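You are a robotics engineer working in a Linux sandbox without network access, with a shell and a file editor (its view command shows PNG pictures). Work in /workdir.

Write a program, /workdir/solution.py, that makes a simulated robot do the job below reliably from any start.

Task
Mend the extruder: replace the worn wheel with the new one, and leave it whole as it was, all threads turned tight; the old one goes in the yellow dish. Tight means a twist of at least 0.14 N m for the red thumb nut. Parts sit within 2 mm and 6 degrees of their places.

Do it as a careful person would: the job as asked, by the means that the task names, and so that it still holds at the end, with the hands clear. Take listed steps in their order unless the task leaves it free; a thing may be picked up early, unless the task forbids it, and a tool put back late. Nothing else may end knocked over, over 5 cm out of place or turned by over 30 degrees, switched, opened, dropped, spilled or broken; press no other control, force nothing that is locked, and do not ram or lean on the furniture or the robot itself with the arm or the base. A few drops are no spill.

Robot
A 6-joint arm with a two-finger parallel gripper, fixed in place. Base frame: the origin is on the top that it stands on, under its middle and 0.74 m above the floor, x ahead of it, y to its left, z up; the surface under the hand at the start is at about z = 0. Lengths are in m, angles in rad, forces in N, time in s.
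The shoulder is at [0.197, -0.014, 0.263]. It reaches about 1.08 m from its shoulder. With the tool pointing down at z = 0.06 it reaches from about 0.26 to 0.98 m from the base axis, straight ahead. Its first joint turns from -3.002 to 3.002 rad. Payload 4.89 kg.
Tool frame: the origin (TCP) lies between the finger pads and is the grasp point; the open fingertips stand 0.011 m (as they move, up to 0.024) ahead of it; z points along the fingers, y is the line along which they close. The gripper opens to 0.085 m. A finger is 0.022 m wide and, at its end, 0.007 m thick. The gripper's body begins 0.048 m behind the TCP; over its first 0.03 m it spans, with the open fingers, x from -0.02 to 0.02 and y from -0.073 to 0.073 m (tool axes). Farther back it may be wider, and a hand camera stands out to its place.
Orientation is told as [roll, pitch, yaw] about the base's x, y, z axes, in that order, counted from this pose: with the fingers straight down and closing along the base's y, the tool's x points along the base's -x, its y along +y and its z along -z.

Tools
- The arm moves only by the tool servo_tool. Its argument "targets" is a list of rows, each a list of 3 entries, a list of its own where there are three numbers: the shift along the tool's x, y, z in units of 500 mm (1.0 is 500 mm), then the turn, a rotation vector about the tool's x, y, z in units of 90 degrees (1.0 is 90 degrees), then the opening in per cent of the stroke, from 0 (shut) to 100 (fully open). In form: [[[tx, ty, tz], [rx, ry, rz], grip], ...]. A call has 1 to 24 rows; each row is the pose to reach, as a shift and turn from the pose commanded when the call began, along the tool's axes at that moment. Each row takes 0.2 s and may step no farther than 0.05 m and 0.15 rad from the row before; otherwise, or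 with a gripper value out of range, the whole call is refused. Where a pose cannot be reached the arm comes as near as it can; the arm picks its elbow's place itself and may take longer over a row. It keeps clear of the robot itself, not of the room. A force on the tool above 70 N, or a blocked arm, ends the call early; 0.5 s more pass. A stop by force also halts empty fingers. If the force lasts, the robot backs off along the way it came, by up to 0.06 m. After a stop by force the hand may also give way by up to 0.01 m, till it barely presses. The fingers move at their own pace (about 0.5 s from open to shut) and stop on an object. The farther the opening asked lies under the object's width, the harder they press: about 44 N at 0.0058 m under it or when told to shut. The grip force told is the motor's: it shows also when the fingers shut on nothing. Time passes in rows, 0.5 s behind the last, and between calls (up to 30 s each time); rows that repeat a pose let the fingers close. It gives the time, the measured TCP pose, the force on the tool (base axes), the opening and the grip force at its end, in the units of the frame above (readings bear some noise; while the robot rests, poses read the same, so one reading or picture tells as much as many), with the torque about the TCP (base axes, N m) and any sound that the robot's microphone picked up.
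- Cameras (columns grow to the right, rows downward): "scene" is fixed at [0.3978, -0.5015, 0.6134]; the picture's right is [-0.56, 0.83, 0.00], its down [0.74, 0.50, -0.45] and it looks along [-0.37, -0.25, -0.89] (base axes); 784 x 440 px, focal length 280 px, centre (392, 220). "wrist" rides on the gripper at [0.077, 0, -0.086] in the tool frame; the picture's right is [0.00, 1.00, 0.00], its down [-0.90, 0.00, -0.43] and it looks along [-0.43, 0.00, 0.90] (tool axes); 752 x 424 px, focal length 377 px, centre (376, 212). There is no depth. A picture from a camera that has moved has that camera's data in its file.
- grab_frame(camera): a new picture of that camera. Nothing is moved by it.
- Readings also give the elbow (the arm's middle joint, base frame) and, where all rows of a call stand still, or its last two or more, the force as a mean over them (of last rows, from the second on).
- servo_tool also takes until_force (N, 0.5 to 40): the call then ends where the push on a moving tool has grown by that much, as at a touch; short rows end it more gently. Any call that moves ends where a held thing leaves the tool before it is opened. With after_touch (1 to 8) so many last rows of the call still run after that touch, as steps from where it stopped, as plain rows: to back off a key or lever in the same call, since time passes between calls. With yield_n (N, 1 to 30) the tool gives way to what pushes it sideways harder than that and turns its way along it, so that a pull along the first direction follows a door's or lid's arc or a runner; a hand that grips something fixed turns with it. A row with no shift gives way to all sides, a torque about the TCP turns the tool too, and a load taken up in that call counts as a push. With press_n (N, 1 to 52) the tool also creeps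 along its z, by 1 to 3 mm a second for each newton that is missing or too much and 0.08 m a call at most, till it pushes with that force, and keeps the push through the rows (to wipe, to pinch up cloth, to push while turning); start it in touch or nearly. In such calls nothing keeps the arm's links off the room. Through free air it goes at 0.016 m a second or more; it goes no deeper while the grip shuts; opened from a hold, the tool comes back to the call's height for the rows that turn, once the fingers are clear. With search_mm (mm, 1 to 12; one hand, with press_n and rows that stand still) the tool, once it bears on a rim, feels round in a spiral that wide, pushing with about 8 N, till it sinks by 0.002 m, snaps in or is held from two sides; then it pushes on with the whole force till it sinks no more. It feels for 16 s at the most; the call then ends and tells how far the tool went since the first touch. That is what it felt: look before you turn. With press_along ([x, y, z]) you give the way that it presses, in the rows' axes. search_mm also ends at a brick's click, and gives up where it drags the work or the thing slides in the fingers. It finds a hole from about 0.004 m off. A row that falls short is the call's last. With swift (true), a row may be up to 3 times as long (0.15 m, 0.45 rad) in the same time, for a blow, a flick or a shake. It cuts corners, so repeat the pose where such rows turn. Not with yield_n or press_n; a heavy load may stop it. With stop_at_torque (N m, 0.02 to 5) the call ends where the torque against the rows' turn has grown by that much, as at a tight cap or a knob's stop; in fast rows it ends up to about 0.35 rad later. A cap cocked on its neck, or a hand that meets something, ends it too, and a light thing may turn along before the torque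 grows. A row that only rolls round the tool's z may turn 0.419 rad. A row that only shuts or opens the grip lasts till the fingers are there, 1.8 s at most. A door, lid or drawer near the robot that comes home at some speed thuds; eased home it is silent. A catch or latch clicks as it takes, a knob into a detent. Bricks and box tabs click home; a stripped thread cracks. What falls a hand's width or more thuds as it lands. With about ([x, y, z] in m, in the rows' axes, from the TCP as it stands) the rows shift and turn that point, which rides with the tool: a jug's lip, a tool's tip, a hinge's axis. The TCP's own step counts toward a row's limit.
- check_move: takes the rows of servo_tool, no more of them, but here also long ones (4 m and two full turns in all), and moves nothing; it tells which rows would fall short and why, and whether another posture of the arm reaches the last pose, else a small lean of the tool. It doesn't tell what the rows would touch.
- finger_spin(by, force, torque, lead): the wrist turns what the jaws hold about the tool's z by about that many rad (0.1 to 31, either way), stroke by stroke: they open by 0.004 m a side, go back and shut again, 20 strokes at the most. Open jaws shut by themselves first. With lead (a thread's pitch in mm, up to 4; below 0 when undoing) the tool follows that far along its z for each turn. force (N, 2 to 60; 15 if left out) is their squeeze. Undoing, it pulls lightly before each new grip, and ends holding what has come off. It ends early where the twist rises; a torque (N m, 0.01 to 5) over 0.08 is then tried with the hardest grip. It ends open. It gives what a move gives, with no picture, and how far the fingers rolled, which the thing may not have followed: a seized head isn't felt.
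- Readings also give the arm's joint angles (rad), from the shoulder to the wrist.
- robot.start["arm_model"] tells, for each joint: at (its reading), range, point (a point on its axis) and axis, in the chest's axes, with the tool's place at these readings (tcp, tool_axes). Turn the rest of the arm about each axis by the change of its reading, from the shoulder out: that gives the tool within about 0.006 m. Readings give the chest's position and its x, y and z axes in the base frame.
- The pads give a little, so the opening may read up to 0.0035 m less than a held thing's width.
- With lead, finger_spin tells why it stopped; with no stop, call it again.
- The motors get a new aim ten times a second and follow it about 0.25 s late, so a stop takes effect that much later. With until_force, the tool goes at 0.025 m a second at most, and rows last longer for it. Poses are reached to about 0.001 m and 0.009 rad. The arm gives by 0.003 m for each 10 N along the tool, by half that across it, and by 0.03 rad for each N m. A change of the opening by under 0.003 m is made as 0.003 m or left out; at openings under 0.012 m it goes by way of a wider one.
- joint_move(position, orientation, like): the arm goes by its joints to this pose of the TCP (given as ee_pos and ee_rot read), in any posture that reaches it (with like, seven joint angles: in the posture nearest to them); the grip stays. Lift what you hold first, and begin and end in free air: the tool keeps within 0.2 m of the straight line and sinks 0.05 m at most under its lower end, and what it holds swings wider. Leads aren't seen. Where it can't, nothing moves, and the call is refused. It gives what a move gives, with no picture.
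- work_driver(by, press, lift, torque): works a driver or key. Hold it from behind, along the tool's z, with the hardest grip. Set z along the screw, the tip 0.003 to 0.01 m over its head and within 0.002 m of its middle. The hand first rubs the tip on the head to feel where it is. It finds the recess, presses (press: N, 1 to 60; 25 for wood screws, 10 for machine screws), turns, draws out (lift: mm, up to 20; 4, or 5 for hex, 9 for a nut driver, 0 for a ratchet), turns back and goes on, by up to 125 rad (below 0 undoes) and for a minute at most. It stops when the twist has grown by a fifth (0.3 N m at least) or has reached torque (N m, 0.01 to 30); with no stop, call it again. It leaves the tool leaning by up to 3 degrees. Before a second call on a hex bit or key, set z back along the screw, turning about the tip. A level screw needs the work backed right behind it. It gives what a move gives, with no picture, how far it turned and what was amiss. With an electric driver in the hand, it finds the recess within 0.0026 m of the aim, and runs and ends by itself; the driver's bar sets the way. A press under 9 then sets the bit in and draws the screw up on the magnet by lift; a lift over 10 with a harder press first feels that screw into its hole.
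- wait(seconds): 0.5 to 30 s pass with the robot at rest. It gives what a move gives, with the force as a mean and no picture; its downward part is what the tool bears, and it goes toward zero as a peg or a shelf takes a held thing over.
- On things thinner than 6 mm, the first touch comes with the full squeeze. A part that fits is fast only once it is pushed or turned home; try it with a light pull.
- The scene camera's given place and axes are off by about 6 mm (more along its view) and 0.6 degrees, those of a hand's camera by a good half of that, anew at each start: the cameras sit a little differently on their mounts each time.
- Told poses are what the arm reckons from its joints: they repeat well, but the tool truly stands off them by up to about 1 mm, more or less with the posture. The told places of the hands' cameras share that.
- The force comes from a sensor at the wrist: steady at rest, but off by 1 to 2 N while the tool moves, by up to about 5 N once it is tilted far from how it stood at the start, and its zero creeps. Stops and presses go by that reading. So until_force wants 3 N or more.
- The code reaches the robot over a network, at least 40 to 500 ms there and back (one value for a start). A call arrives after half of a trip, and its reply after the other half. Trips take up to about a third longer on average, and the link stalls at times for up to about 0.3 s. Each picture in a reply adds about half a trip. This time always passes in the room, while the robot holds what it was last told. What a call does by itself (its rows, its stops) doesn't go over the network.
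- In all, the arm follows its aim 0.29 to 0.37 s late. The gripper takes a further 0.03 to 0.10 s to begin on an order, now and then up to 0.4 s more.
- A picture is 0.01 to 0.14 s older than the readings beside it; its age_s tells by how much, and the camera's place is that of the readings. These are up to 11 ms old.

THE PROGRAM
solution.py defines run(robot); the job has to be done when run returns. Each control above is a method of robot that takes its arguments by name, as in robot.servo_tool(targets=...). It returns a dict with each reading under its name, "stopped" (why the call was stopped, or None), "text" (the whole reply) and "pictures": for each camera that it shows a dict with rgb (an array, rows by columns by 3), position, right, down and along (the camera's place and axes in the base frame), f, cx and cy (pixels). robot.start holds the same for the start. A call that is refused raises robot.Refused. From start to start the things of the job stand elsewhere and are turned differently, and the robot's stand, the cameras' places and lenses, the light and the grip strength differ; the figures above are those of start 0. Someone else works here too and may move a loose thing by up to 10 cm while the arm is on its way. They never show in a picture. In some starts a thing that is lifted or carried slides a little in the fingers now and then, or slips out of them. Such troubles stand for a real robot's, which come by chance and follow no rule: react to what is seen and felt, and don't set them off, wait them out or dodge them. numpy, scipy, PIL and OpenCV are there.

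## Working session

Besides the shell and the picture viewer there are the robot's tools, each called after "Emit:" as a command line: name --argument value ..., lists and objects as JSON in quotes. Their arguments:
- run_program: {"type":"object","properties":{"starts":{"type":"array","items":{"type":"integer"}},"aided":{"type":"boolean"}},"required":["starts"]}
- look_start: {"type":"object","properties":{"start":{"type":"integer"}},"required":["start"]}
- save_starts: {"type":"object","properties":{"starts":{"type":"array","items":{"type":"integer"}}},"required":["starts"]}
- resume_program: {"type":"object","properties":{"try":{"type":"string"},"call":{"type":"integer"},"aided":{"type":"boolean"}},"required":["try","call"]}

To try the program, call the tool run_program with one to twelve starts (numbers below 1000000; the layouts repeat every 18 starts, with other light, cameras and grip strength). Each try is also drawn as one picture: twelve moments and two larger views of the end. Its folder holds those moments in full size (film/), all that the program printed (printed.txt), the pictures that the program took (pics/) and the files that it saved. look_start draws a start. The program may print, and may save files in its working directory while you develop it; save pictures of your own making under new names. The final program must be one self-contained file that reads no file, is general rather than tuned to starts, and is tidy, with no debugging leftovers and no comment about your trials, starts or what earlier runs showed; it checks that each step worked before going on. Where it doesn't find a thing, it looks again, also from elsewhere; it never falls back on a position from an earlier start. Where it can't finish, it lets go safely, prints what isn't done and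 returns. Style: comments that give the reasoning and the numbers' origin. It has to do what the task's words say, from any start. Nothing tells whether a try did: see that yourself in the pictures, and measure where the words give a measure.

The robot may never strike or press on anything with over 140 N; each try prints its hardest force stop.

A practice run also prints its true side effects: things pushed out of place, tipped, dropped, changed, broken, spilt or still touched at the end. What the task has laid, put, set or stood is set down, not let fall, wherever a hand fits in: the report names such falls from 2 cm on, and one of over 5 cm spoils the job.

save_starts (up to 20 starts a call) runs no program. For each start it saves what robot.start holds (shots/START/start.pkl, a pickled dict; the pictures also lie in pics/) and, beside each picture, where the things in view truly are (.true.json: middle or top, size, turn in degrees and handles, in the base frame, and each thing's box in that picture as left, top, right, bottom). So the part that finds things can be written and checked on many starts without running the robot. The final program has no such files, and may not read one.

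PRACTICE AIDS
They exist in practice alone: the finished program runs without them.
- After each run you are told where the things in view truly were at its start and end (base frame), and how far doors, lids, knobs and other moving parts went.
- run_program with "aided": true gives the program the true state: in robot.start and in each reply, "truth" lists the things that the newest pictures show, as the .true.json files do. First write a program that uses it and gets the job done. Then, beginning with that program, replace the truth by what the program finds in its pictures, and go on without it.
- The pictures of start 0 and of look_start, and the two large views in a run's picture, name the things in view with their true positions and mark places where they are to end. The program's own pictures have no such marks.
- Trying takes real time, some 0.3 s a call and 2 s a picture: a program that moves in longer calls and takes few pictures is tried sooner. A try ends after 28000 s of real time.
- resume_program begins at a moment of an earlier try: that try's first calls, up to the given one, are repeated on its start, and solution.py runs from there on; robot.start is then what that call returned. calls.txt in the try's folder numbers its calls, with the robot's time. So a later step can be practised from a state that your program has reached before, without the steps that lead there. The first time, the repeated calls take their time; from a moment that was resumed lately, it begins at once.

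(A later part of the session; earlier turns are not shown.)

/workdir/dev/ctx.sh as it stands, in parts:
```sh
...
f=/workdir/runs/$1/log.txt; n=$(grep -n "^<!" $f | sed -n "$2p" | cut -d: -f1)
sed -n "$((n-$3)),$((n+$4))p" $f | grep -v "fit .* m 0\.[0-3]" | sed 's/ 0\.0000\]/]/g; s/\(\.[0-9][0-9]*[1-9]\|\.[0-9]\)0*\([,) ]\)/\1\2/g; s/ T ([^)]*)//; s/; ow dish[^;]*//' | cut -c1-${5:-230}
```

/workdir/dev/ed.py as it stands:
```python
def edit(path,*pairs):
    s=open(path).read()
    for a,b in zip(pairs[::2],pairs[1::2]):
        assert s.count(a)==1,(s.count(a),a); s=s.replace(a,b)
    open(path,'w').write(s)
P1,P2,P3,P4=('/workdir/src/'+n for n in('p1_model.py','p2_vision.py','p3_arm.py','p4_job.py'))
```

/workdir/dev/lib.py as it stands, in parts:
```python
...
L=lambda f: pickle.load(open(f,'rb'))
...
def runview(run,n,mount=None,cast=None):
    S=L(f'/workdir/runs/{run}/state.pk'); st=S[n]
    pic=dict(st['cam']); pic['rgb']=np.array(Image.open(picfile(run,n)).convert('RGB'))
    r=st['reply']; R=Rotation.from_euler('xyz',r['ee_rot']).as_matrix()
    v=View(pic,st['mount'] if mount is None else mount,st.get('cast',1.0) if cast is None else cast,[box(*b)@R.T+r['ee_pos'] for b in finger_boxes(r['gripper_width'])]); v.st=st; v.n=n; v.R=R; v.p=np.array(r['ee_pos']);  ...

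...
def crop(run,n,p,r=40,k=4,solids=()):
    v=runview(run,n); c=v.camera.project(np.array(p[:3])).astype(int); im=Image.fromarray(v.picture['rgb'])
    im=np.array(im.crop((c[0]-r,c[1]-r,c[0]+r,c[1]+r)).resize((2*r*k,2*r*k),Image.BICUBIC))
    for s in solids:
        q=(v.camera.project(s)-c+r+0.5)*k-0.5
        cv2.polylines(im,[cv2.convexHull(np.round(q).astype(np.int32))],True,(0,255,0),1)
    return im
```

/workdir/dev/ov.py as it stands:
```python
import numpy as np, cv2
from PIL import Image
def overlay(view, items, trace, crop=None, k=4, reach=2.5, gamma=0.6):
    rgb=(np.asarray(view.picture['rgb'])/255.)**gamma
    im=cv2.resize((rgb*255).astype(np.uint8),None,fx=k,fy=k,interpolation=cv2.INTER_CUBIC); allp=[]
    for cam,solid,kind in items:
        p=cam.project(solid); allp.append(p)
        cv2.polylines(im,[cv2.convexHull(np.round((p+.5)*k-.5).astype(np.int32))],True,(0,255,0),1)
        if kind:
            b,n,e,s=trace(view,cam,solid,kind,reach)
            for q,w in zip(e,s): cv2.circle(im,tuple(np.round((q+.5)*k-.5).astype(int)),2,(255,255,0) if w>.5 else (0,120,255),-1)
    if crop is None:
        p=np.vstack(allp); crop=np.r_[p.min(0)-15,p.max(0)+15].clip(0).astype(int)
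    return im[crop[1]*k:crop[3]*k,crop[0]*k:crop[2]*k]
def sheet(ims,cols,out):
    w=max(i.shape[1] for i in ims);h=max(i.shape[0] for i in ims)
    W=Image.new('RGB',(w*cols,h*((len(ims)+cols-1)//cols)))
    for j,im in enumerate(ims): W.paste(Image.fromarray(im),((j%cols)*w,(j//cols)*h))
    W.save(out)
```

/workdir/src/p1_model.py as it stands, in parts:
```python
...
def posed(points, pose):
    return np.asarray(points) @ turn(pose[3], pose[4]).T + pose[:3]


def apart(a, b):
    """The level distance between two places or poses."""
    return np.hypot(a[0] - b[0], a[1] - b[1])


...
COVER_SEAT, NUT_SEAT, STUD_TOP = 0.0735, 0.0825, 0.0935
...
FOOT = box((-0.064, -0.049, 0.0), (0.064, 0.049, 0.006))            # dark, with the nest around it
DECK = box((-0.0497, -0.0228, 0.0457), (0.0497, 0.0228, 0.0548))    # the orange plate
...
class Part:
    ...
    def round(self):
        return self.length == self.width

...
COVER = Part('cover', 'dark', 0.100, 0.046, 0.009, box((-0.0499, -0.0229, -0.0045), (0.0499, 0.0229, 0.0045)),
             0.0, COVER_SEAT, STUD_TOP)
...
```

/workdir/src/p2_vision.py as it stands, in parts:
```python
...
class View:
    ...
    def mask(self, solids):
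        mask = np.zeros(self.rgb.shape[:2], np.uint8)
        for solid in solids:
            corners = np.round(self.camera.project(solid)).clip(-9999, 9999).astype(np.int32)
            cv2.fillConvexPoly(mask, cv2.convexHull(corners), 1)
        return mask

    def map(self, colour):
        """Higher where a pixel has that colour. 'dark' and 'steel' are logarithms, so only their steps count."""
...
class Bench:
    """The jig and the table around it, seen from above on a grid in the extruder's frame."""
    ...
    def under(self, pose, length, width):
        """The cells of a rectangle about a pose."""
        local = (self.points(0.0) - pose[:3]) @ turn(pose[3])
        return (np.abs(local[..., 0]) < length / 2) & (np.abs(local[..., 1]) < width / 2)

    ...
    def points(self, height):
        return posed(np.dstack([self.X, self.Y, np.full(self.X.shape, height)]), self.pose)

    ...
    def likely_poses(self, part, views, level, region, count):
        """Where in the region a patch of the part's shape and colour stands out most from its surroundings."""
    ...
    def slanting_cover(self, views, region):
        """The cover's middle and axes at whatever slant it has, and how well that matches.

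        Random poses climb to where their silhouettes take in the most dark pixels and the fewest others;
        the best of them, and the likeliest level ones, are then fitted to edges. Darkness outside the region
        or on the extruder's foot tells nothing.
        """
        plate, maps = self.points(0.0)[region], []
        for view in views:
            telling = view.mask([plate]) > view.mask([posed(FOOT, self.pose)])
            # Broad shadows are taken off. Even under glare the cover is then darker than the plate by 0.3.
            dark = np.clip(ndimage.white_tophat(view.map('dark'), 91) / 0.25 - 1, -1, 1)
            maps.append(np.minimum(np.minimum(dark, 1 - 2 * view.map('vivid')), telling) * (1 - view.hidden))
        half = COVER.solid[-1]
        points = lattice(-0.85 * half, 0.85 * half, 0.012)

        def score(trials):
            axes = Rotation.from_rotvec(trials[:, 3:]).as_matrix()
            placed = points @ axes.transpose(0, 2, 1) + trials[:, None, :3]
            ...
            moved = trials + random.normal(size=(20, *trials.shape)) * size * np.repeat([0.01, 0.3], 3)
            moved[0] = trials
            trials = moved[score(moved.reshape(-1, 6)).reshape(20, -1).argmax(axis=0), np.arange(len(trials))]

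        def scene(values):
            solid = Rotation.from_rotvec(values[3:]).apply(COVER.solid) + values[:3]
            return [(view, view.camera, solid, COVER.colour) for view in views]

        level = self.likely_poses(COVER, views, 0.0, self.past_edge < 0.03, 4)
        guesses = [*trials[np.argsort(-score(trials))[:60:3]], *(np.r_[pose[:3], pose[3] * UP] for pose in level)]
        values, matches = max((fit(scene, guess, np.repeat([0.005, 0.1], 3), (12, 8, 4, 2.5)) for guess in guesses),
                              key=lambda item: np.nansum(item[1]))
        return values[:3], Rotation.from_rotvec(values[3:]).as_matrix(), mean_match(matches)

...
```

```bash
cd /workdir && cat dev/rl.sh dev/lt.sh dev/mkresume.sh dev/tail.py dev/lib.py; ls runs/046_start64 runs/046_start68; cat runs/046_start64/printed.txt | cut -c1-200 | tail -30
```

```text
#!/bin/bash
/workdir/dev/lt.sh $1 ${2:-1} ${3:-9000} 'cover|n wheel|dish' 210 | grep -v "fit [a-z]* \[\|< spot\|extruder \[\|out of reach\|> slanting_grips\|in_hand\|follow_slide\|on_pin\|> grasp \|LEAFLET\|> take_off\|> lay_out\|slanting_grips\|> clear_ar\|clear_around False\|free_spot\|> put_down\|<! put_d\|<! lay\|<! find\|empty_hand\|pick_up cover\|until_force.: 4.*STOP" | grep -v "until_force.: [458].* w [0-9.]*$" | sed 's/(V[0-9].*//; s/r cover/C/; s/n wheel/W/; s/ow dish/D/; s/servo {.until_force.: /u/; s/ (.*STOP stopped in row/ row/; s/0\.0*\([0-9]\)/0.\1/99; s/\.0 t/ t/g' | cut -c1-140
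#!/bin/bash
# lt.sh RUN FROM TO PATTERN [WIDTH]: compact log; truth only for things matching PATTERN
sed -n "$2,$3p" /workdir/runs/$1/log.txt | python3 -c "
import sys,re
last=None
for l in sys.stdin:
    l=l.rstrip()
    if ' look' in l and '#' in l:
        h,_,t=l.partition(' look')
        t='; '.join(x.strip() for x in t.split('; ') if re.search(r'$4',x))
        if t==last: continue
        last=t; l=h+' look '+t
    elif re.search(r'servo  t .* w [0-9.]* *$',l) and not '$6': continue
    elif re.search(r'fit .* m 0\.[0-4]',l) or re.search(r'> (spot|best_grip|take |find|free_spot|on_pin|follow_slide|inspect|mouth)|< (find|inspect)|every row is',l): continue
    l=re.sub(r' T \([^)]*\)','',l).replace(' 0.0000]',']').replace('thumb ','')
    l=re.sub(r'(\.\d*?[1-9]|\.\d)0+([,) \]])',r'\1\2',l); l=re.sub(r' +',' ',l)
    print(l[:${5:-200}])
"
#!/bin/bash
# mkresume.sh RUN CALL START TESTFILE
cd /workdir
python3 - $3 > /tmp/head.py <<'P'
import pickle,sys,json,numpy as np
s=pickle.load(open(f'/workdir/shots/{sys.argv[1]}/start.pkl','rb'))
print('_MODEL =',repr({k:np.array(v).tolist() for k,v in s['arm_model'].items()}))
P
python3 dev/resume.py $1 $2 >> /tmp/head.py
cat dev/trouble.py $4 >> /tmp/head.py
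./build.sh /tmp/head.py


# ======== development logging
import pickle as _pk, traceback as _tb, functools as _ft
_LOG = open('log.txt', 'w'); _N = [0]; _DEPTH = [0]; _STATE = {}; _LEAF = [(9, 9)]
def _f(x):
    if isinstance(x, np.ndarray): return '[' + ' '.join('%.4f' % v for v in x.ravel()[:11]) + ']'
    if isinstance(x, (float, np.floating)): return '%.4f' % x
    if isinstance(x, (tuple, list)): return '(' + ', '.join(_f(v) for v in x[:6]) + ')'
    if isinstance(x, Part): return x.name
    if isinstance(x, View): return 'V%d' % getattr(x, 'n', -1)
    if callable(x): return getattr(x, '__name__', '?')
    return str(x)
def _log(*a): _LOG.write(' ' * _DEPTH[0] + ' '.join(map(_f, a)) + '\n'); _LOG.flush()
class _Robot:
    def __init__(s, r): s.r, s.start, s.Refused = r, r.start, r.Refused
    def __getattr__(s, name):
        def call(**kw):
            _N[0] += 1
            r = getattr(s.r, name)(**kw)
            if name == 'grab_frame':
                T = r.get('truth')
                for t in T or ():
                    if 'leaflet' in t['name'] and apart(t['centre'], _LEAF[0]) > 0.002: _LEAF[0] = t['centre']; _log('LEAFLET', t['centre'])
                _log('#%d look' % _N[0], '' if not T else '; '.join('%s %s y%s t%s' % (t['name'][-7:], t.get('centre'), t['yaw'], t.get('tilt')) for t in T if t['name'] in ('red thumb nut', 'extruder cover', 'worn wheel', 'new wheel', 'yellow dish')))
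            elif name == 'check_move':
                _log('#%d check' % _N[0], r['text'][:70])
            else:
                extra = [l for l in r['text'].split('\n') if not l.startswith(('t:', 'ee_', 'wrist_f', 'mean f', 'torque:', 'gripper_w', 'finger_f', 'joint', 'elbow', 'chest', 'stopped', 'strokes'))]
                _log('#%d' % _N[0], name[:5], {k: v for k, v in kw.items() if k != 'targets'} or '', 't', r['t'], r['ee_pos'], r['ee_rot'], 'F', r['wrist_force'], 'T', r['torque'], 'w', r['gripper_width'], ' | '.join(extra)[:160], '' if not r.get('stopped') else 'STOP ' + ('touch' if 'changed by as much' in r['stopped'] else r['stopped'][:90]))
            return r
        return call
def _wrap(cls, name):
    fn = getattr(cls, name)
    @_ft.wraps(fn)
    def w(self, *a, **k):
        _log('>', name, *[x for x in a if not (isinstance(x, np.ndarray) and x.ndim > 1)]); _DEPTH[0] += 1
        try: r = fn(self, *a, **k)
        except Exception as e: _DEPTH[0] -= 1; _log('<!', name, repr(e)); raise
        _DEPTH[0] -= 1
        if r is not None or name in ('on_pin', 'spot'): _log('<', name, r)
        if name in ('inspect', 'survey', 'fit_mount'): _log('  extruder', self.extruder, *([self.mount, self.cast, self.bench and self.bench.facing] if name != 'inspect' else []))
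        if name in ('take', 'follow_slide'): _log('  in_hand', self.in_hand, self.in_hand_match)
        return r
    setattr(cls, name, w)
for _n in 'survey find_extruder fit_mount inspect on_pin mouth_of_thread spot find free_spot best_grip grasp take follow_slide pick_up put_down thread_on lift_off take_off scrap worn_wheel_in_dish put_on check_dish stand_clear lay_out_cover push_apart clear_around slanting_grips grasp_at'.split():
    _wrap(Job, _n)
_fa = fit_any_way_up
def fit_any_way_up(part, views, guess):
    r = _fa(part, views, guess); _log('  fit', part.colour, r[0], 'm', r[1]); return r
_eh = Job.empty_hand
def _eh2(self):
    if self.held: _log('> empty_hand', self.held)
    return _eh(self)
Job.empty_hand = _eh2
_fs = fit_solids
def fit_solids(views, solids, pose, *a, **k):
    r = _fs(views, solids, pose, *a, **k); _log('  fit', solids[-1][1], r[0], 'm', r[1]); return r
_look = Eyes.look
def _look2(self):
    v = _look(self); v.n = _N[0]
    _STATE[_N[0]] = dict(cam={k: x for k, x in v.picture.items() if k != 'rgb'}, reply={k: self.arm.reply[k] for k in ('ee_pos', 'ee_rot', 'gripper_width')}, mount=self.mount, cast=self.cast, extruder=self.extruder.copy(), facing=self.bench and self.bench.facing, fitted=[p.name for p in self.fitted], last_seen={_f(k): x for k, x in self.last_seen.items()})
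    _pk.dump(_STATE, open('state.pk', 'wb'))
    return v
Eyes.look = _look2
_run = run
def run(robot):
    try: _run(_Robot(robot))
    except Exception: _log(_tb.format_exc()); print(_tb.format_exc()[-700:])
_sc = Bench.slanting_cover
def _sc2(self, views, *a):
    r = _sc(self, views, *a); _log('  slanting', r[0], np.abs(r[1][2]), 'match', r[2]); return r
Bench.slanting_cover = _sc2
import sys,pickle,glob,time,json
src=''.join(open(f).read() for f in sorted(glob.glob('/workdir/src/p*.py')))
exec(compile(src,'sol','exec'))
sys.path.insert(0,'/workdir/dev')
from ov import *
np.set_printoptions(suppress=True,linewidth=200)
L=lambda f: pickle.load(open(f,'rb'))
def oldview(f,mount,w=None):
    d=L(f); w=d.get('width',.085) if w is None else w; R=Rotation.from_euler('xyz',d['ee_rot']).as_matrix()
    v=View(d,mount,1.0,[box(*b)@R.T+d['ee_pos'] for b in finger_boxes(w)]); v.d=d; return v
def runview(run,n,mount=None,cast=None):
    S=L(f'/workdir/runs/{run}/state.pk'); st=S[n]
    pic=dict(st['cam']); pic['rgb']=np.array(Image.open(picfile(run,n)).convert('RGB'))
    r=st['reply']; R=Rotation.from_euler('xyz',r['ee_rot']).as_matrix()
    v=View(pic,st['mount'] if mount is None else mount,st.get('cast',1.0) if cast is None else cast,[box(*b)@R.T+r['ee_pos'] for b in finger_boxes(r['gripper_width'])]); v.st=st; v.n=n; v.R=R; v.p=np.array(r['ee_pos']); return v

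def picfile(run,n):
    S=L(f'/workdir/runs/{run}/state.pk'); fs=sorted(glob.glob(f'/workdir/runs/{run}/pics/*_wrist.png'),key=lambda f:int(f.split('/')[-1].split('_')[0]))
    return fs[-len(S):][sorted(S).index(n)]

def crop(run,n,p,r=40,k=4,solids=()):
    v=runview(run,n); c=v.camera.project(np.array(p[:3])).astype(int); im=Image.fromarray(v.picture['rgb'])
    im=np.array(im.crop((c[0]-r,c[1]-r,c[0]+r,c[1]+r)).resize((2*r*k,2*r*k),Image.BICUBIC))
    for s in solids:
        q=(v.camera.project(s)-c+r+0.5)*k-0.5
        cv2.polylines(im,[cv2.convexHull(np.round(q).astype(np.int32))],True,(0,255,0),1)
    return im
runs/046_start64:
calls.txt
film
film.png
log.txt
pics
printed.txt
solution.py
state.pk

runs/046_start68:
calls.txt
film
film.png
log.txt
pics
printed.txt
solution.py
state.pk
Setback: a part slipped out of the fingers.
Setback: a part slipped out of the fingers.
Setback: the cover was not found.
Setback: the cover was not found.
Setback: the cover was not found.
Setback: the cover was not found.
Setback: the cover was not found.
Setback: the cover was not found.
Setback: the cover was not found.
Not done: fit the cover; screw on the near nut; screw on the far nut; try the near nut again, now that the cover has settled; see that the worn wheel is still in the dish.
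```

Emit:
save_starts --starts '[64,68]'

```text
shots/64: start.pkl, pics/000_scene.true.json, pics/000_wrist.true.json
shots/68: start.pkl, pics/000_scene.true.json, pics/000_wrist.true.json
```

```bash
cd /workdir && grep -n "put_on cover\|slanting\|STOP.*left the tool" runs/046_start64/log.txt | cut -c1-200 | head -30; n=$(grep -n "put_on cover" runs/046_start64/log.txt | head -1 | cut -d: -f1); dev/lt.sh 046_start64 $n $((n+330)) 'cover' 180 | grep -v "fit [a-z]* \[" | head -90
```

```text
311:  #140 servo  t 614.3000 (0.5133, 0.2035, 0.0986) (-0.0020, 0.0000, 0.5240) F (0.0000, 0.8000, 0.1000) T (-0.1100, 0.0100, -0.0200) w 0.0073  STOP stopped in row 6: the held thing left the tool; t
450:> put_on cover
509:  #212 servo  t 752.2000 (0.5257, 0.1011, 0.1456) (0.0050, -0.0030, 0.8150) F (-0.1000, 1.0000, 0.1000) T (-0.1300, 0.0000, 0.0100) w 0.0365  STOP stopped in row 13: the held thing left the tool; 
513:> put_on cover
607:      slanting [0.5059 0.1069 0.0157] [0.1033 0.0497 0.9934] match 0.3718
612:> put_on cover
718:      slanting [0.5058 0.1069 0.0160] [0.0946 0.0936 0.9911] match 0.3690
723:> put_on cover
817:      slanting [0.5057 0.1067 0.0163] [0.1241 0.0815 0.9889] match 0.3737
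822:> put_on cover
917:      slanting [0.5059 0.1066 0.0165] [0.1239 0.0461 0.9912] match 0.3688
922:> put_on cover
1017:      slanting [0.5058 0.1066 0.0151] [0.0998 0.0608 0.9931] match 0.3759
1022:> put_on cover
1117:      slanting [0.5059 0.1067 0.0161] [0.1306 0.0187 0.9913] match 0.3741
1122:> put_on cover
1217:      slanting [0.5005 0.1123 -0.0015] [0.0181 0.8671 0.4978] match 0.5245
1221:    > slanting_grips [0.5005 0.1123 -0.0015] <<run_path>.Relief object at 0x7f8fa8895de0>
1222:    < slanting_grips ()
1251:      slanting [0.5060 0.1065 0.0143] [0.0800 0.0426 0.9959] match 0.3725
> put_on cover
 #197 look 
 extruder [0.5218 0.0984 0.0091 0.7872]
 < on_pin None
 > pick_up cover 0.0000
 < spot ([0.7199 0.2539 0.0128 2.3575], [0.6758 0.0696 0.0115 0.7845])
 < best_grip (2.3575, 0.0, 0.0141)
 > grasp cover [0.7199 0.2539 0.0136 2.3575] 2.3575 0.0 0.0000
 > grasp_at cover [0.7199 0.2539 0.0331] 2.3575 0.0 0.058 0.0090
 #208 servo {'until_force': 5} t 744.5 (0.7202, 0.2541, 0.0335) (-0.002, 0.005, 2.358) F (0.0, 0.7, 1.2) w 0.0583
 in_hand [0.0003 0.0004 -0.0201 0.0] 0.9925
 > thread_on [0.5218 0.0984 0.0871 0.7872] 12
 #212 servo t 752.2 (0.5257, 0.1011, 0.1456) (0.005, -0.003, 0.815) F (-0.1, 1.0, 0.1) w 0.0365 STOP stopped in row 13: the held thing left the tool; the commanded pose is now the 
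 <! thread_on Setback('a part slipped out of the fingers')
<! put_on Setback('a part slipped out of the fingers')
> empty_hand cover
> put_on cover
 extruder [0.522 0.0986 0.0091 0.7877]
 < on_pin None
 > pick_up cover 0.0000
 < spot ()
 < spot ()
 < spot ()
 < spot ()
 > lay_out_cover
 slanting [0.5059 0.1069 0.0157] [0.1033 0.0497 0.9934] match 0.3718
 <! lay_out_cover Setback('the cover was not found')
 <! find Setback('the cover was not found')
 <! pick_up Setback('the cover was not found')
<! put_on Setback('the cover was not found')
> put_on cover
 extruder [0.5219 0.0984 0.0091 0.7876]
 < on_pin None
 > pick_up cover 0.0000
 < spot ()
 < spot ()
 < spot ()
 < spot ([0.1234 -0.1152 0.0146 1.5751])
 #277 servo t 915.5 (0.2572, -0.0538, 0.2183) (0.002, -0.002, -0.513) F (0.0, 1.1, 0.7) w 0.0853 out of reach, approached as far as the arm can: row 2 (row 2: the arm would meet th
 #279 servo t 916.9 (0.2571, -0.0537, 0.2183) (0.002, -0.002, -0.511) F (0.0, 0.9, 0.8) w 0.0853 out of reach, approached as far as the arm can: row 1 (row 1: the arm would meet th
 < spot ()
 > lay_out_cover
 #281 servo t 920.8 (0.4796, 0.0564, 0.3078) (-0.004, 0.0, -0.782) F (-0.4, 1.0, 0.5) w 0.0853 the upper arm leant on something, up to 5 N
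 slanting [0.5058 0.1069 0.016] [0.0946 0.0936 0.9911] match 0.3690
 <! lay_out_cover Setback('the cover was not found')
 <! find Setback('the cover was not found')
 <! pick_up Setback('the cover was not found')
<! put_on Setback('the cover was not found')
> put_on cover
 extruder [0.5218 0.0985 0.0091 0.7896]
 < on_pin None
 > pick_up cover 0.0000
 < spot ()
 < spot ()
```

View /workdir/runs/046_start64/film.png

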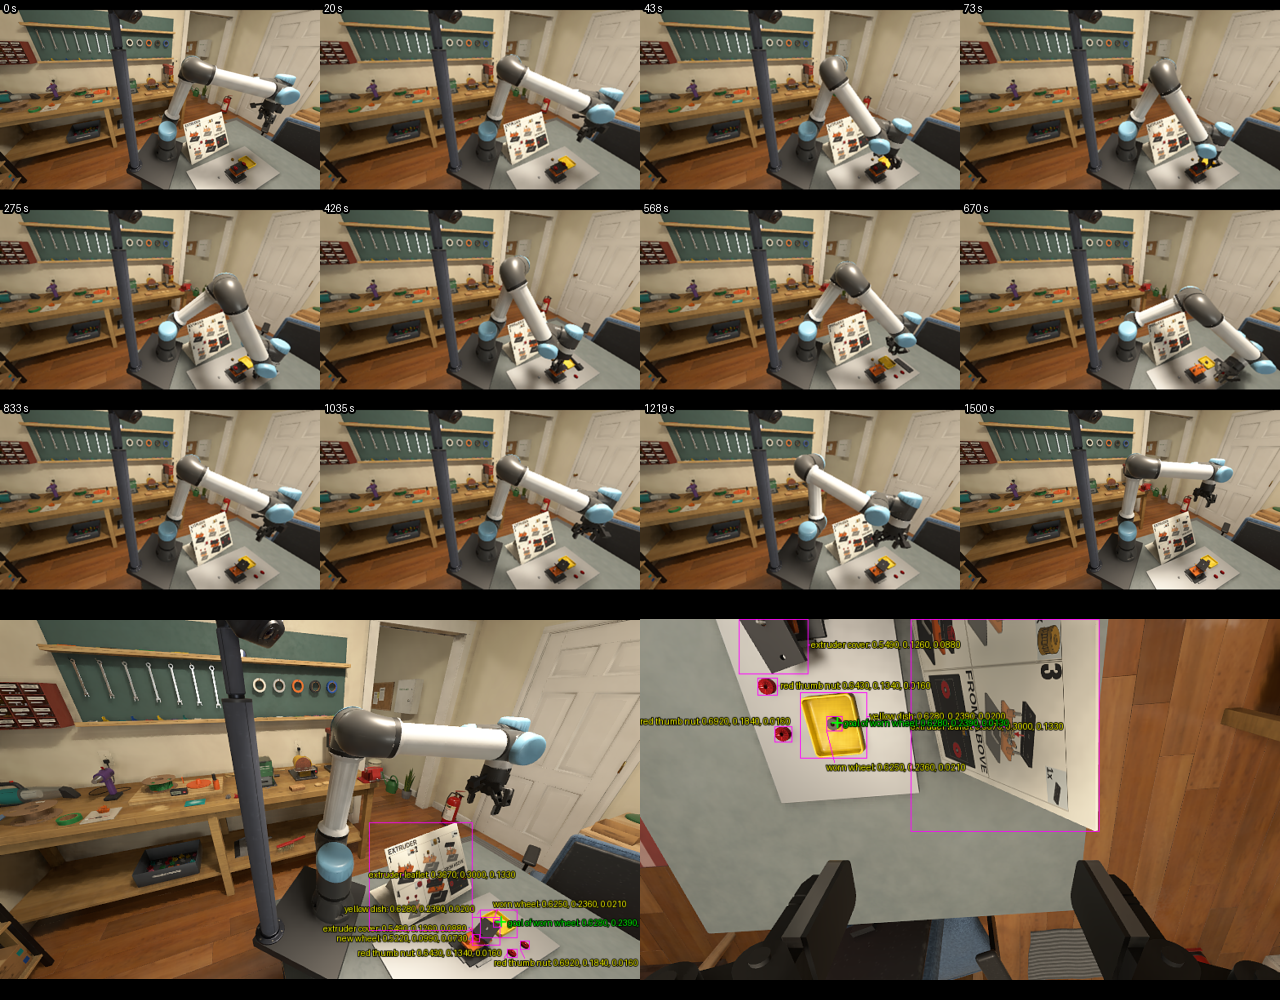

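```bash
cd /workdir && sed -n 500,612p runs/046_start64/log.txt | grep "look\|#21[0-9]" | cut -c1-150 | head -40; cat > /tmp/a.py <<'E'
exec(open('/workdir/dev/lib.py').read())
run='046_start64'
S=L(f'runs/{run}/state.pk'); ns=[n for n in sorted(S) if 212<n<262]; print(ns)
ims=[]
for n in ns[:2]+ns[-4:]:
    ims.append(crop(run,n,[0.535,0.112,0.08],r=200 if n in ns[:2] else 100,k=1 if n in ns[:2] else 2))
sheet(ims,3,'dev/t64.png')
E
python3 /tmp/a.py
```

```text
   #210 look 
  #211 servo  t 749.0000 (0.7197, 0.2540, 0.1464) (0.0050, 0.0020, 2.3580) F (-0.2000, 0.9000, -0.4000) T (-0.1300, -0.0200, -0.0200) w 0.0459  
  #212 servo  t 752.2000 (0.5257, 0.1011, 0.1456) (0.0050, -0.0030, 0.8150) F (-0.1000, 1.0000, 0.1000) T (-0.1300, 0.0000, 0.0100) w 0.0365  STOP sto
  #213 servo  t 753.7000 (0.5221, 0.0982, 0.1512) (-0.0020, 0.0020, 0.7890) F (-0.4000, 0.9000, 0.5000) T (-0.1200, -0.0600, -0.0100) w 0.0853  
  #214 look 
  #215 servo  t 757.9000 (0.5220, 0.0983, 0.1510) (0.0000, 0.0000, 2.3580) F (-0.2000, 1.3000, 0.6000) T (-0.1800, -0.0300, 0.0000) w 0.0853  
  #216 look 
   #217 servo  t 760.4000 (0.5251, 0.1011, 0.1593) (0.0000, 0.0000, 2.3580) F (-0.8000, 0.5000, 0.5000) T (-0.0600, -0.1200, -0.0200) w 0.0853  
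   #218 look 
   #219 servo  t 764.6000 (0.5257, 0.1012, 0.1591) (-0.0020, 0.0000, 0.7870) F (-0.5000, 0.7000, 1.0000) T (-0.1000, -0.0900, 0.0000) w 0.0853  
   #220 look 
   #222 look 
   #225 look 
   #228 look 
   #231 look 
   #234 look 
   #237 look 
    #240 look 
    #243 look 
    #246 look 
    #249 look 
[214, 216, 218, 220, 222, 225, 228, 231, 234, 237, 240, 243, 246, 249, 251, 253, 255, 257, 260]
```

View /workdir/dev/t64.png

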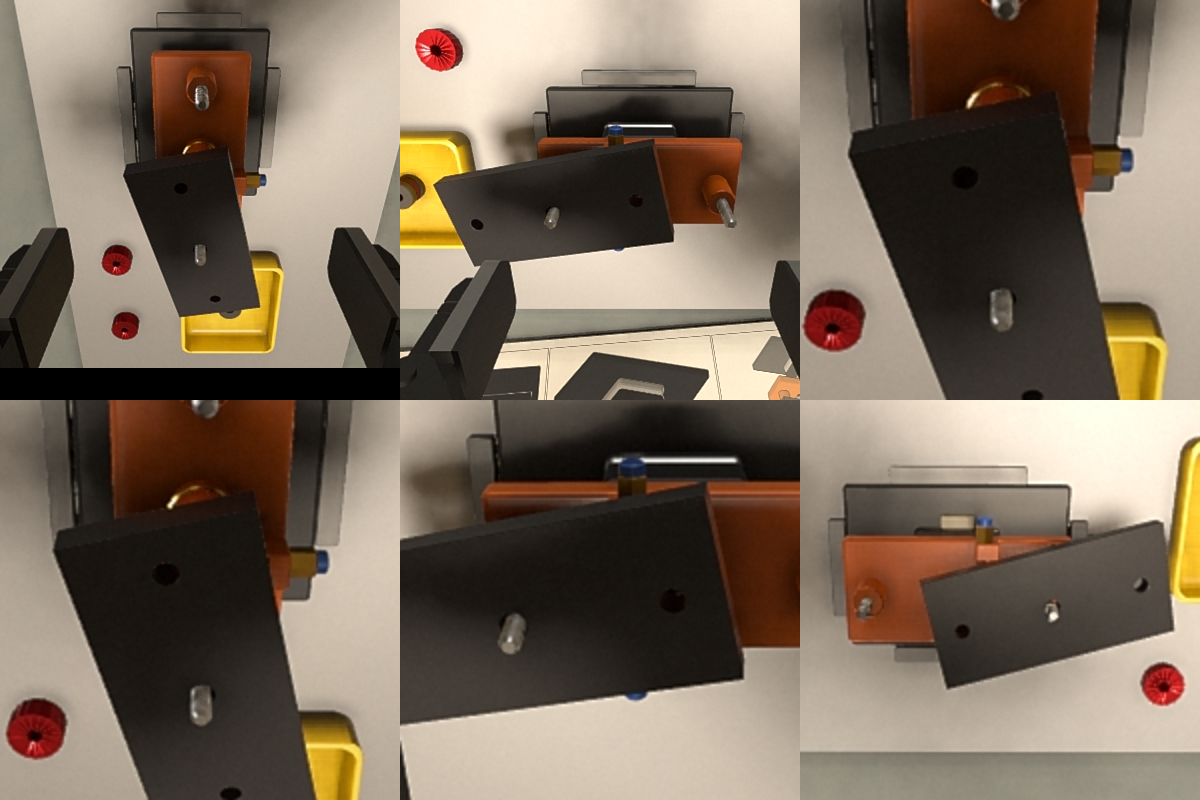

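```bash
cd /workdir && cat dev/sl_test.py; grep -o "sl_test.py.*" ~/.bash_history 2>/dev/null | tail -3; for r in runs/*; do [ -f $r/log.txt ] && grep -q " slanting \[" $r/log.txt && python3 - $r <<'E'
import sys,re
r=sys.argv[1]; looks=[]; out=[]
for l in open(r+'/log.txt'):
    m=re.match(r'\s*#(\d+) look',l)
    if m: looks.append(int(m[1]))
    if ' slanting [' in l: out.append((tuple(looks[-4:]),l.split('match')[-1].strip()))
print(r[5:],out[:3])
E
done
```

```text
exec(open('/workdir/dev/lib.py').read())
import os
ax0=np.array([0.0602,0,0]); ims=[]
class A:
    def can_face(s,p,y): return np.ones(np.shape(y),bool)
    def lower(s,*a): return False
    def move(s,p,**k): s.end=p
    def distance(s,p): return apart(p,ax0)
cases=eval(sys.argv[1]); CF='/workdir/dev/slc.pk'; C=L(CF) if os.path.exists(CF) else {}
for run,ns in cases:
    vs=[runview(run,n) for n in ns]; st=vs[0].st; ex=st['extruder']
    b=Bench(ex,st['facing']); region=(b.past_edge<0)&(apart(b.points(0.).T,ax0).T>0.3)
    j=Job.__new__(Job); j.extruder=ex; j.bench=b; j.fitted={p for p in WHEELS if p.name in st['fitted']}; j.last_seen={p:st['last_seen'][p.name] for p in NUTS+WHEELS+(DISH,) if p.name in st['last_seen']}; j.held=None; j.arm=A(); j.open_table=b.open_table(vs); j.tried_at=[]
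    for d in j.spot(DISH,vs,0.45)[:1]: j.last_seen[DISH]=d
    j.dish_place=j.last_seen[DISH]
    if (run,ns) not in C: C[run,ns]=b.slanting_cover(vs,region); pickle.dump(C,open(CF,'wb'))
    mid,ax,m=C[run,ns]
    body = lattice(COVER.solid[0], COVER.solid[-1], 0.003) @ ax.T + mid
    r=j.relief(vs,[body]); h=r.heights; im=np.dstack([np.clip((h+0.01)/0.06,0,1)*255]*3).astype(np.uint8)
    im[b.cells(body)+(2,)]=200
    gs=j.slanting_grips(mid,ax,body,r)
    for g in gs[:1]:
        pts=underside(finger_boxes(g[3])[:4])@turn(g[2]).T+g[1]; im[b.cells(pts)]=(255,0,0)
    j.travel=lambda p,yaw,**k: setattr(j,'st',(p,yaw)); j.release=lambda:0
    t=time.time(); j.push_apart(np.r_[mid,np.arctan2(ax[1,0],ax[0,0]),0],body,vs,r)
    print(run,ns[0],np.round(mid,4),np.round(np.abs(ax[2]),2),round(m,2),'grips',len(gs),'push',np.round(j.arm.end-j.tried_at[-1],3),'%.1fs'%(time.time()-t))
    for p,c in ((j.st[0],(0,255,0)),(j.arm.end,(255,255,0))):
        im[b.cells(underside(finger_boxes(0)[:4])@turn(j.st[1]).T+p)]=c
    ims.append(cv2.resize(im[160:330,95:255],None,fx=2,fy=2,interpolation=cv2.INTER_NEAREST))
sheet(ims,4,'/workdir/dev/lean50.png')
if len(sys.argv)>2:
    pose=np.r_[mid,np.arctan2(ax[1,0],ax[0,0]),0]; hand=underside(finger_boxes(0) + BODY_BOXES)
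    print('now',j.openness(pose,r))
    loc=lambda p: np.round((p-ex[:3])@turn(ex[3]),3)
    for gain,tips,way,after in [*j.cover_pushes(pose,body,r),*j.dish_pushes(pose,body,vs)]:
        start = tips + fingertip(0) * UP; lane = start + np.outer(np.linspace(0, 0.8, 9), way); yaws = np.arctan2(way[1], way[0]) + np.arange(4) * QUARTER
        gaps = np.minimum(r.room(hand, lane[:1], yaws), after.room(hand, lane, yaws)).min(axis=1)
        if np.linalg.norm(way)<0.045: print(loc(tips),np.round(way@turn(ex[3]),3)[:2],'%.4f'%gain,np.round(gaps,3))
028_start50 [((46, 49, 52, 54), '0.9302')]
029_start9 [((45, 48, 51, 53), '0.6765'), ((95, 98, 101, 103), '0.6581'), ((145, 148, 151, 153), '0.5746')]
030_start9 [((71, 74, 77, 79), '0.9552'), ((132, 135, 138, 140), '0.9590'), ((193, 196, 199, 201), '0.9517')]
031_start9 [((34, 36, 39, 41), '0.9396'), ((102, 105, 108, 110), '0.9098'), ((177, 179, 182, 184), '0.9866')]
032_start9 [((23, 25, 28, 30), '0.9932'), ((62, 64, 67, 69), '0.9968'), ((131, 134, 137, 139), '0.8825')]
033_start9 [((10, 14, 17, 19), '0.9626'), ((28, 32, 35, 37), '0.9783'), ((46, 50, 53, 55), '0.9777')]
035_start9 [((14, 17, 20, 23), '0.9581'), ((77, 80, 83, 86), '0.7840'), ((149, 152, 155, 158), '0.6769')]
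036_start55 [((165, 168, 171, 174), '0.8637'), ((266, 269, 272, 275), '0.8112'), ((364, 367, 370, 373), '0.7200')]
036_start57 [((145, 148, 151, 154), '0.8024'), ((244, 247, 250, 253), '0.6005'), ((299, 302, 305, 308), '0.6258')]
038_start57 [((53, 56, 59, 62), '0.7918'), ((70, 73, 76, 79), '0.8334'), ((87, 90, 93, 96), '0.7623')]
039_start57 [((64, 67, 70, 73), '0.7907'), ((82, 85, 88, 91), '0.8106'), ((99, 102, 105, 108), '0.8077')]
040_start57 [((51, 54, 57, 60), '0.7973'), ((82, 85, 88, 91), '0.7872'), ((113, 116, 119, 122), '0.8003')]
041_start57 [((61, 64, 67, 70), '0.7862'), ((92, 95, 98, 101), '0.7968'), ((123, 126, 129, 132), '0.7985')]
042_start55 [((53, 56, 59, 62), '0.8843'), ((110, 113, 116, 119), '0.8914'), ((128, 131, 134, 137), '0.9686')]
044_start9 [((34, 37, 40, 43), '0.9735')]
045_start9 [((38, 41, 44, 47), '0.9726')]
046_start64 [((240, 243, 246, 249), '0.3718'), ((282, 285, 288, 291), '0.3690'), ((319, 322, 325, 328), '0.3737')]
046_start71 [((220, 223, 226, 229), '0.9989')]
```

```bash
cd /workdir && cp -r src old/src_v5b && cat > /tmp/e.py <<'E'
exec(open('/workdir/dev/ed.py').read())
edit(P2,"""        the best of them, and the likeliest level ones, are then fitted to edges. Darkness outside the region
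        or on the extruder's foot tells nothing.""","""        the best of them, and the likeliest level ones on the plate and on the extruder, are then fitted to edges.
        Darkness outside the region or on the extruder's foot tells nothing; where the deck should show, it does.""",
"""            telling = view.mask([plate]) > view.mask([posed(FOOT, self.pose)])
""","""            telling = (view.mask([plate]) > view.mask([posed(FOOT, self.pose)])) | view.mask([posed(DECK, self.pose)])
""",
"""        level = self.likely_poses(COVER, views, 0.0, self.past_edge < 0.03, 4)
""","""        level = (self.likely_poses(COVER, views, 0.0, self.past_edge < 0.03, 4)
                 + self.likely_poses(COVER, views, COVER_SEAT, self.under(self.pose, 0.17, 0.09), 3))
""")
E
python3 /tmp/e.py; cat > dev/sl2.py <<'E'
exec(open('/workdir/dev/lib.py').read())
from multiprocessing import Pool
ax0=np.array([0.0602,0,0])
cases=[('046_start64',(240,243,246,249)),('046_start64',(282,285,288,291)),('046_start64',(319,322,325,328)),('028_start50',(46,49,52,54)),('029_start9',(45,48,51,53)),('029_start9',(145,148,151,153)),('030_start9',(71,74,77,79)),('031_start9',(102,105,108,110)),('032_start9',(131,134,137,139)),('035_start9',(77,80,83,86)),('035_start9',(149,152,155,158)),('036_start55',(165,168,171,174)),('036_start55',(364,367,370,373)),('036_start57',(145,148,151,154)),('036_start57',(244,247,250,253)),('038_start57',(87,90,93,96)),('046_start71',(220,223,226,229))]
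def f(c):
    run,ns=c
    vs=[runview(run,n) for n in ns]; st=vs[0].st; ex=st['extruder']
    b=Bench(ex,st['facing']); region=(b.past_edge<0)&(apart(b.points(0.).T,ax0).T>0.3)
    t=time.time(); mid,ax,m=b.slanting_cover(vs,region)
    return f'{run} {ns[0]} {np.round(mid,4)} {np.round(np.abs(ax[2]),2)} {m:.2f} {time.time()-t:.0f}s'
with Pool(4) as p:
    for l in p.map(f,cases): print(l)
E
nproc; OMP_NUM_THREADS=1 python3 dev/sl2.py
```

```text
2
046_start64 240 [0.5485 0.1255 0.0874] [0.12 0.   0.99] 0.81 19s
046_start64 282 [0.5485 0.1255 0.0873] [0.12 0.   0.99] 0.83 17s
046_start64 319 [0.5486 0.1255 0.0871] [0.12 0.01 0.99] 0.82 20s
028_start50 46 [0.5747 0.1625 0.0584] [0.83 0.25 0.5 ] 0.90 17s
029_start9 45 [0.5145 0.2422 0.0321] [0.   1.   0.01] 0.98 16s
029_start9 145 [0.5145 0.2423 0.0319] [0.   1.   0.01] 0.98 14s
030_start9 71 [0.5336 0.2895 0.0257] [0.   0.56 0.83] 0.96 19s
031_start9 102 [0.4488 0.1686 0.0449] [0.66 0.   0.75] 0.89 17s
032_start9 131 [0.5797 0.1296 0.0185] [0.05 0.15 0.99] 0.79 17s
035_start9 77 [0.5228 0.169  0.0875] [0. 0. 1.] 0.78 15s
035_start9 149 [0.5886 0.2406 0.0338] [0.25 0.04 0.97] 0.68 18s
036_start55 165 [0.525  0.2162 0.0276] [0.19 0.22 0.96] 0.86 16s
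036_start55 364 [0.4861 0.257  0.0231] [0.19 0.06 0.98] 0.72 17s
036_start57 145 [0.4328 0.1833 0.0187] [0.09 0.07 0.99] 0.80 17s
036_start57 244 [0.4152 0.1681 0.0185] [0.12 0.01 0.99] 0.62 18s
038_start57 87 [0.4262 0.1736 0.0189] [0.08 0.05 1.  ] 0.76 15s
046_start71 220 [0.671  0.1366 0.021 ] [0.18 0.03 0.98] 1.00 12s
```

```bash
cd /workdir && cat runs/046_start68/printed.txt | cut -c1-120; n=$(grep -n "> scrap" runs/046_start68/log.txt | head -1 | cut -d: -f1); sed -n "$n,$((n+215))p" runs/046_start68/log.txt | grep -v "servo  t.* w [0-9.]* *$\|> spot\|> find\|check\|> best\|> on_pin" | sed 's/ T ([^)]*)//; s/ 0.0000\]/]/' | cut -c1-130 | head -150
```

```text
Setback: a part slipped out of the fingers.
Setback: the worn wheel is not in the dish.
Setback: the worn wheel is not in the dish.
Setback: a part slipped out of the fingers.
Setback: the worn wheel was not found.
Setback: the worn wheel was not found.
Setback: the worn wheel was not found.
Setback: the worn wheel was not found.
Setback: the worn wheel was not found.
Not done: put the worn wheel in the dish; fit the new wheel; fit the cover; screw on the near nut; screw on the far nut;
> scrap
  #103 look 
  #105 look 
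     fit yellow [0.6118 0.2944 0.0133 0.7863] m 0.5598
  < spot ([0.6118 0.2944 0.0133 0.7863])
 < find ([0.6118 0.2944 0.0133 0.7863], (V103, V105))
 > inspect
  #107 look 
  #109 look 
    fit dark [0.5200 0.1702 0.0093 0.7614] m 0.0938
    fit orange [0.5222 0.1692 0.0093 0.7892] m 0.7879
 < inspect (V107, V109)
   extruder [0.5222 0.1692 0.0093 0.7892]
    fit dark [0.5225 0.1692 0.0725 0.7892] m 0.8647
 < on_pin [0.5225 0.1692 0.0725 0.7892]
 > lift_off worn wheel [0.5225 0.1692 0.0725 0.7892]
  > take worn wheel [0.5225 0.1692 0.0725 0.7892] 0.7892
   > grasp worn wheel [0.5225 0.1692 0.0725 0.7892] 0.7892 0.0000 0.0070
    > grasp_at worn wheel [0.5175 0.1643 0.0911] 0.7892 0.0000 0.0300 0.0160
     #113 servo {'until_force': 5} t 573.6000 (0.5178, 0.1640, 0.0909) (0.0020, 0.0020, 0.7920) F (-0.3000, 0.4000, 0.6000) w 0.02
   #115 look 
    in_hand [0.0070 -0.0000 -0.0182 0.0000] 0.4085
 > put_down [0.6118 0.2944 0.0208 0.7892]
  > follow_slide
   #119 look 
  < follow_slide True
    in_hand [0.0070 -0.0000 -0.0182 0.0000] 0.4085
  #121 servo {'until_force': 4} t 585.5000 (0.6071, 0.2890, 0.0389) (0.0000, 0.0040, 0.7890) F (-0.3000, 0.0000, 1.4000) w 0.0178 
 > worn_wheel_in_dish
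   #125 look 
   #127 look 
      fit dark [0.6123 0.2936 0.0202 0.7895] m 0.8381
      fit dark [0.4962 0.2574 0.0185 0.8158 -1.5708] m 0.4781
      fit dark [0.4045 0.1705 0.0240 2.2383 -1.5708] m 0.6500
      fit dark [0.5488 0.3169 0.0122 0.7982 -1.5708] m 0.5212
      fit dark [0.4789 0.2701 0.0224 2.9653 -1.5708] m 0.5294
      fit dark [0.5322 0.1832 0.0686 1.9019 -1.5708] m 0.5841
   < spot ([0.4045 0.1705 0.0240 2.2383 -1.5708])
   #129 look 
   #131 look 
      fit dark [0.6105 0.2932 0.0220 0.7895] m 1.0000
      fit dark [0.4902 0.2561 0.0152 2.3557 -1.5708] m 0.4794
      fit dark [0.4700 0.2778 0.0124 2.3456 -1.5708] m 0.4670
      fit dark [0.5499 0.3179 0.0118 2.4379 -1.5708] m 0.4332
      fit dark [0.5378 0.3319 0.0181 1.2865 -1.5708] m 0.4851
      fit dark [0.5365 0.1827 0.0742 0.6056 -1.5708] m 0.2785
      fit dark [0.5060 0.1876 0.0677 2.3421 -1.5708] m 0.3331
   < spot ([0.6105 0.2932 0.0220 0.7895])
   #133 look 
   #136 look 
      fit dark [0.6122 0.2947 0.0190 0.7895] m 1.0000
      fit dark [0.3446 0.1398 0.0119 0.7895] m 0.9792
      fit dark [0.5479 0.3167 0.0150 2.3510 -1.5708] m 0.5611
      fit dark [0.5460 0.1483 0.0168 0.7672 -1.5708] m 0.3305
      fit dark [0.5306 0.3316 0.0174 2.1355 -1.5708] m 0.5833
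      fit dark [0.5129 0.1957 0.0681 0.7895] m 0.2874
   < spot ([0.6122 0.2947 0.0190 0.7895], [0.3446 0.1398 0.0119 0.7895 0.0000], [0.5306 0.3316 0.0174 2.1355 -1.5708], [0.5479 0.3
   #138 look 
   #140 look 
      fit dark [0.6123 0.2936 0.0202 0.7895] m 0.8532
      fit dark [0.4947 0.2569 0.0167 0.8113 -1.5708] m 0.4486
      fit dark [0.4057 0.1711 0.0241 1.4542 -1.5708] m 0.6750
      fit dark [0.5488 0.3168 0.0121 0.7959 -1.5708] m 0.5212
      fit dark [0.4846 0.2619 0.0122 1.1146 -1.5708] m 0.2307
      fit dark [0.5324 0.1834 0.0689 1.9247 -1.5708] m 0.5388
   < spot ([0.6123 0.2936 0.0202 0.7895], [0.4057 0.1711 0.0241 1.4542 -1.5708])
  < find ([0.6123 0.2936 0.0202 0.7895], (V138, V140))
     fit yellow [0.6118 0.2946 0.0129 0.7862] m 0.5550
     fit yellow [0.6433 0.3414 0.0168 1.1399] m 0.0713
  < spot ([0.6118 0.2946 0.0129 0.7862])
 < worn_wheel_in_dish False
<! scrap Setback('the worn wheel is not in the dish')
> scrap
  #142 look 
  #144 look 
     fit yellow [0.6117 0.2945 0.0131 0.7873] m 0.5438
     fit yellow [0.6423 0.3431 0.0176 1.1817] m 0.0711
  < spot ([0.6117 0.2945 0.0131 0.7873])
 < find ([0.6117 0.2945 0.0131 0.7873], (V142, V144))
 > inspect
  #146 look 
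  #148 look 
    fit dark [0.5201 0.1703 0.0093 0.7511] m 0.0828
    fit orange [0.5225 0.1692 0.0093 0.7886] m 0.8417
 < inspect (V146, V148)
   extruder [0.5225 0.1692 0.0093 0.7886]
    fit dark [0.5254 0.1679 0.0715 0.7886] m 0.0478
    fit dark [0.5219 0.1693 0.0793 0.7886] m 0.0847
    fit dark [0.5249 0.1702 0.0820 0.7886] m 0.1631
    fit dark [0.5249 0.1693 0.0832 0.7886] m 0.1810
    fit dark [0.5225 0.1696 0.0872 0.7886] m 0.1541
    fit dark [0.5206 0.1677 0.0926 0.7886] m 0.1451
    fit dark [0.5205 0.1678 0.0942 0.7886] m 0.1485
 < on_pin None
 > pick_up worn wheel
   #150 look 
   #152 look 
      fit dark [0.6123 0.2938 0.0194 0.7895] m 0.8972
      fit dark [0.4917 0.2573 0.0160 -0.7706 -1.5708] m 0.5056
      fit dark [0.6441 0.2045 0.0139 0.7895] m 0.6531
      fit dark [0.5747 0.1844 0.0165 -0.7328 -1.5708] m 0.4091
      fit dark [0.6552 0.2984 0.0228 2.4621 -1.5708] m 0.4073
      fit dark [0.5394 0.1782 0.0693 2.4654 -1.5708] m 0.3621
      fit dark [0.5484 0.1705 0.0750 -0.1157 -1.5708] m 0.3675
   < spot ([0.6123 0.2938 0.0194 0.7895])
  < find ([0.6123 0.2938 0.0194 0.7895], (V150, V152))
  < best_grip (-0.2585, 0.0000, 0.0100)
  > take worn wheel [0.6123 0.2938 0.0208 0.7895] -0.2585 0.0000 0.0000
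   > grasp worn wheel [0.6123 0.2938 0.0208 0.7895] -0.2585 0.0000 0.0000
    > grasp_at worn wheel [0.6123 0.2938 0.0393] -0.2585 0.0000 0.0300 0.0160
     #157 servo {'until_force': 5} t 652.9000 (0.6123, 0.2936, 0.0390) (0.0000, 0.0000, -0.2580) F (-0.6000, -0.4000, 0.6000) w 0.
   #159 look 
    in_hand [-0.0003 -0.0004 -0.0183 0.0000] 0.8825
 > put_down [0.6117 0.2945 0.0208 0.7886]
  > follow_slide
   #163 look 
  < follow_slide True
    in_hand [-0.0003 -0.0004 -0.0183 0.0000] 0.8825
  #165 servo {'until_force': 4} t 665.9000 (0.6120, 0.2950, 0.0391) (0.0020, 0.0000, 0.7920) F (-0.2000, 0.3000, 1.8000) w 0.0168 
 > worn_wheel_in_dish
   #169 look 
   #171 look 
      fit dark [0.6116 0.2939 0.0203 0.7895] m 0.8605
      fit dark [0.4956 0.2568 0.0181 0.7911 -1.5708] m 0.4857
      fit dark [0.4047 0.1707 0.0238 1.4438 -1.5708] m 0.6250
      fit dark [0.5486 0.3168 0.0124 0.7984 -1.5708] m 0.4919
      fit dark [0.4835 0.2609 0.0130 2.3643 -1.5708] m 0.2391
      fit dark [0.5336 0.1836 0.0711 1.8818 -1.5708] m 0.5349
   < spot ([0.6116 0.2939 0.0203 0.7895], [0.4047 0.1707 0.0238 1.4438 -1.5708])
  < find ([0.6116 0.2939 0.0203 0.7895], (V169, V171))
     fit yellow [0.6116 0.2946 0.0131 0.7875] m 0.5767
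  < spot ([0.6116 0.2946 0.0131 0.7875])
 < worn_wheel_in_dish False
<! scrap Setback('the worn wheel is not in the dish')
> scrap
  #173 look 
  #176 look 
     fit yellow [0.6110 0.2925 0.0181 0.7860] m 0.5465
  < spot ([0.6110 0.2925 0.0181 0.7860])
 < find ([0.6110 0.2925 0.0181 0.7860], (V173, V176))
 > inspect
  #179 look 
  #181 look 
    fit dark [0.5200 0.1699 0.0093 0.7504] m 0.0847
    fit orange [0.5224 0.1690 0.0093 0.7908] m 0.7614
 < inspect (V179, V181)
   extruder [0.5224 0.1690 0.0093 0.7908]
```

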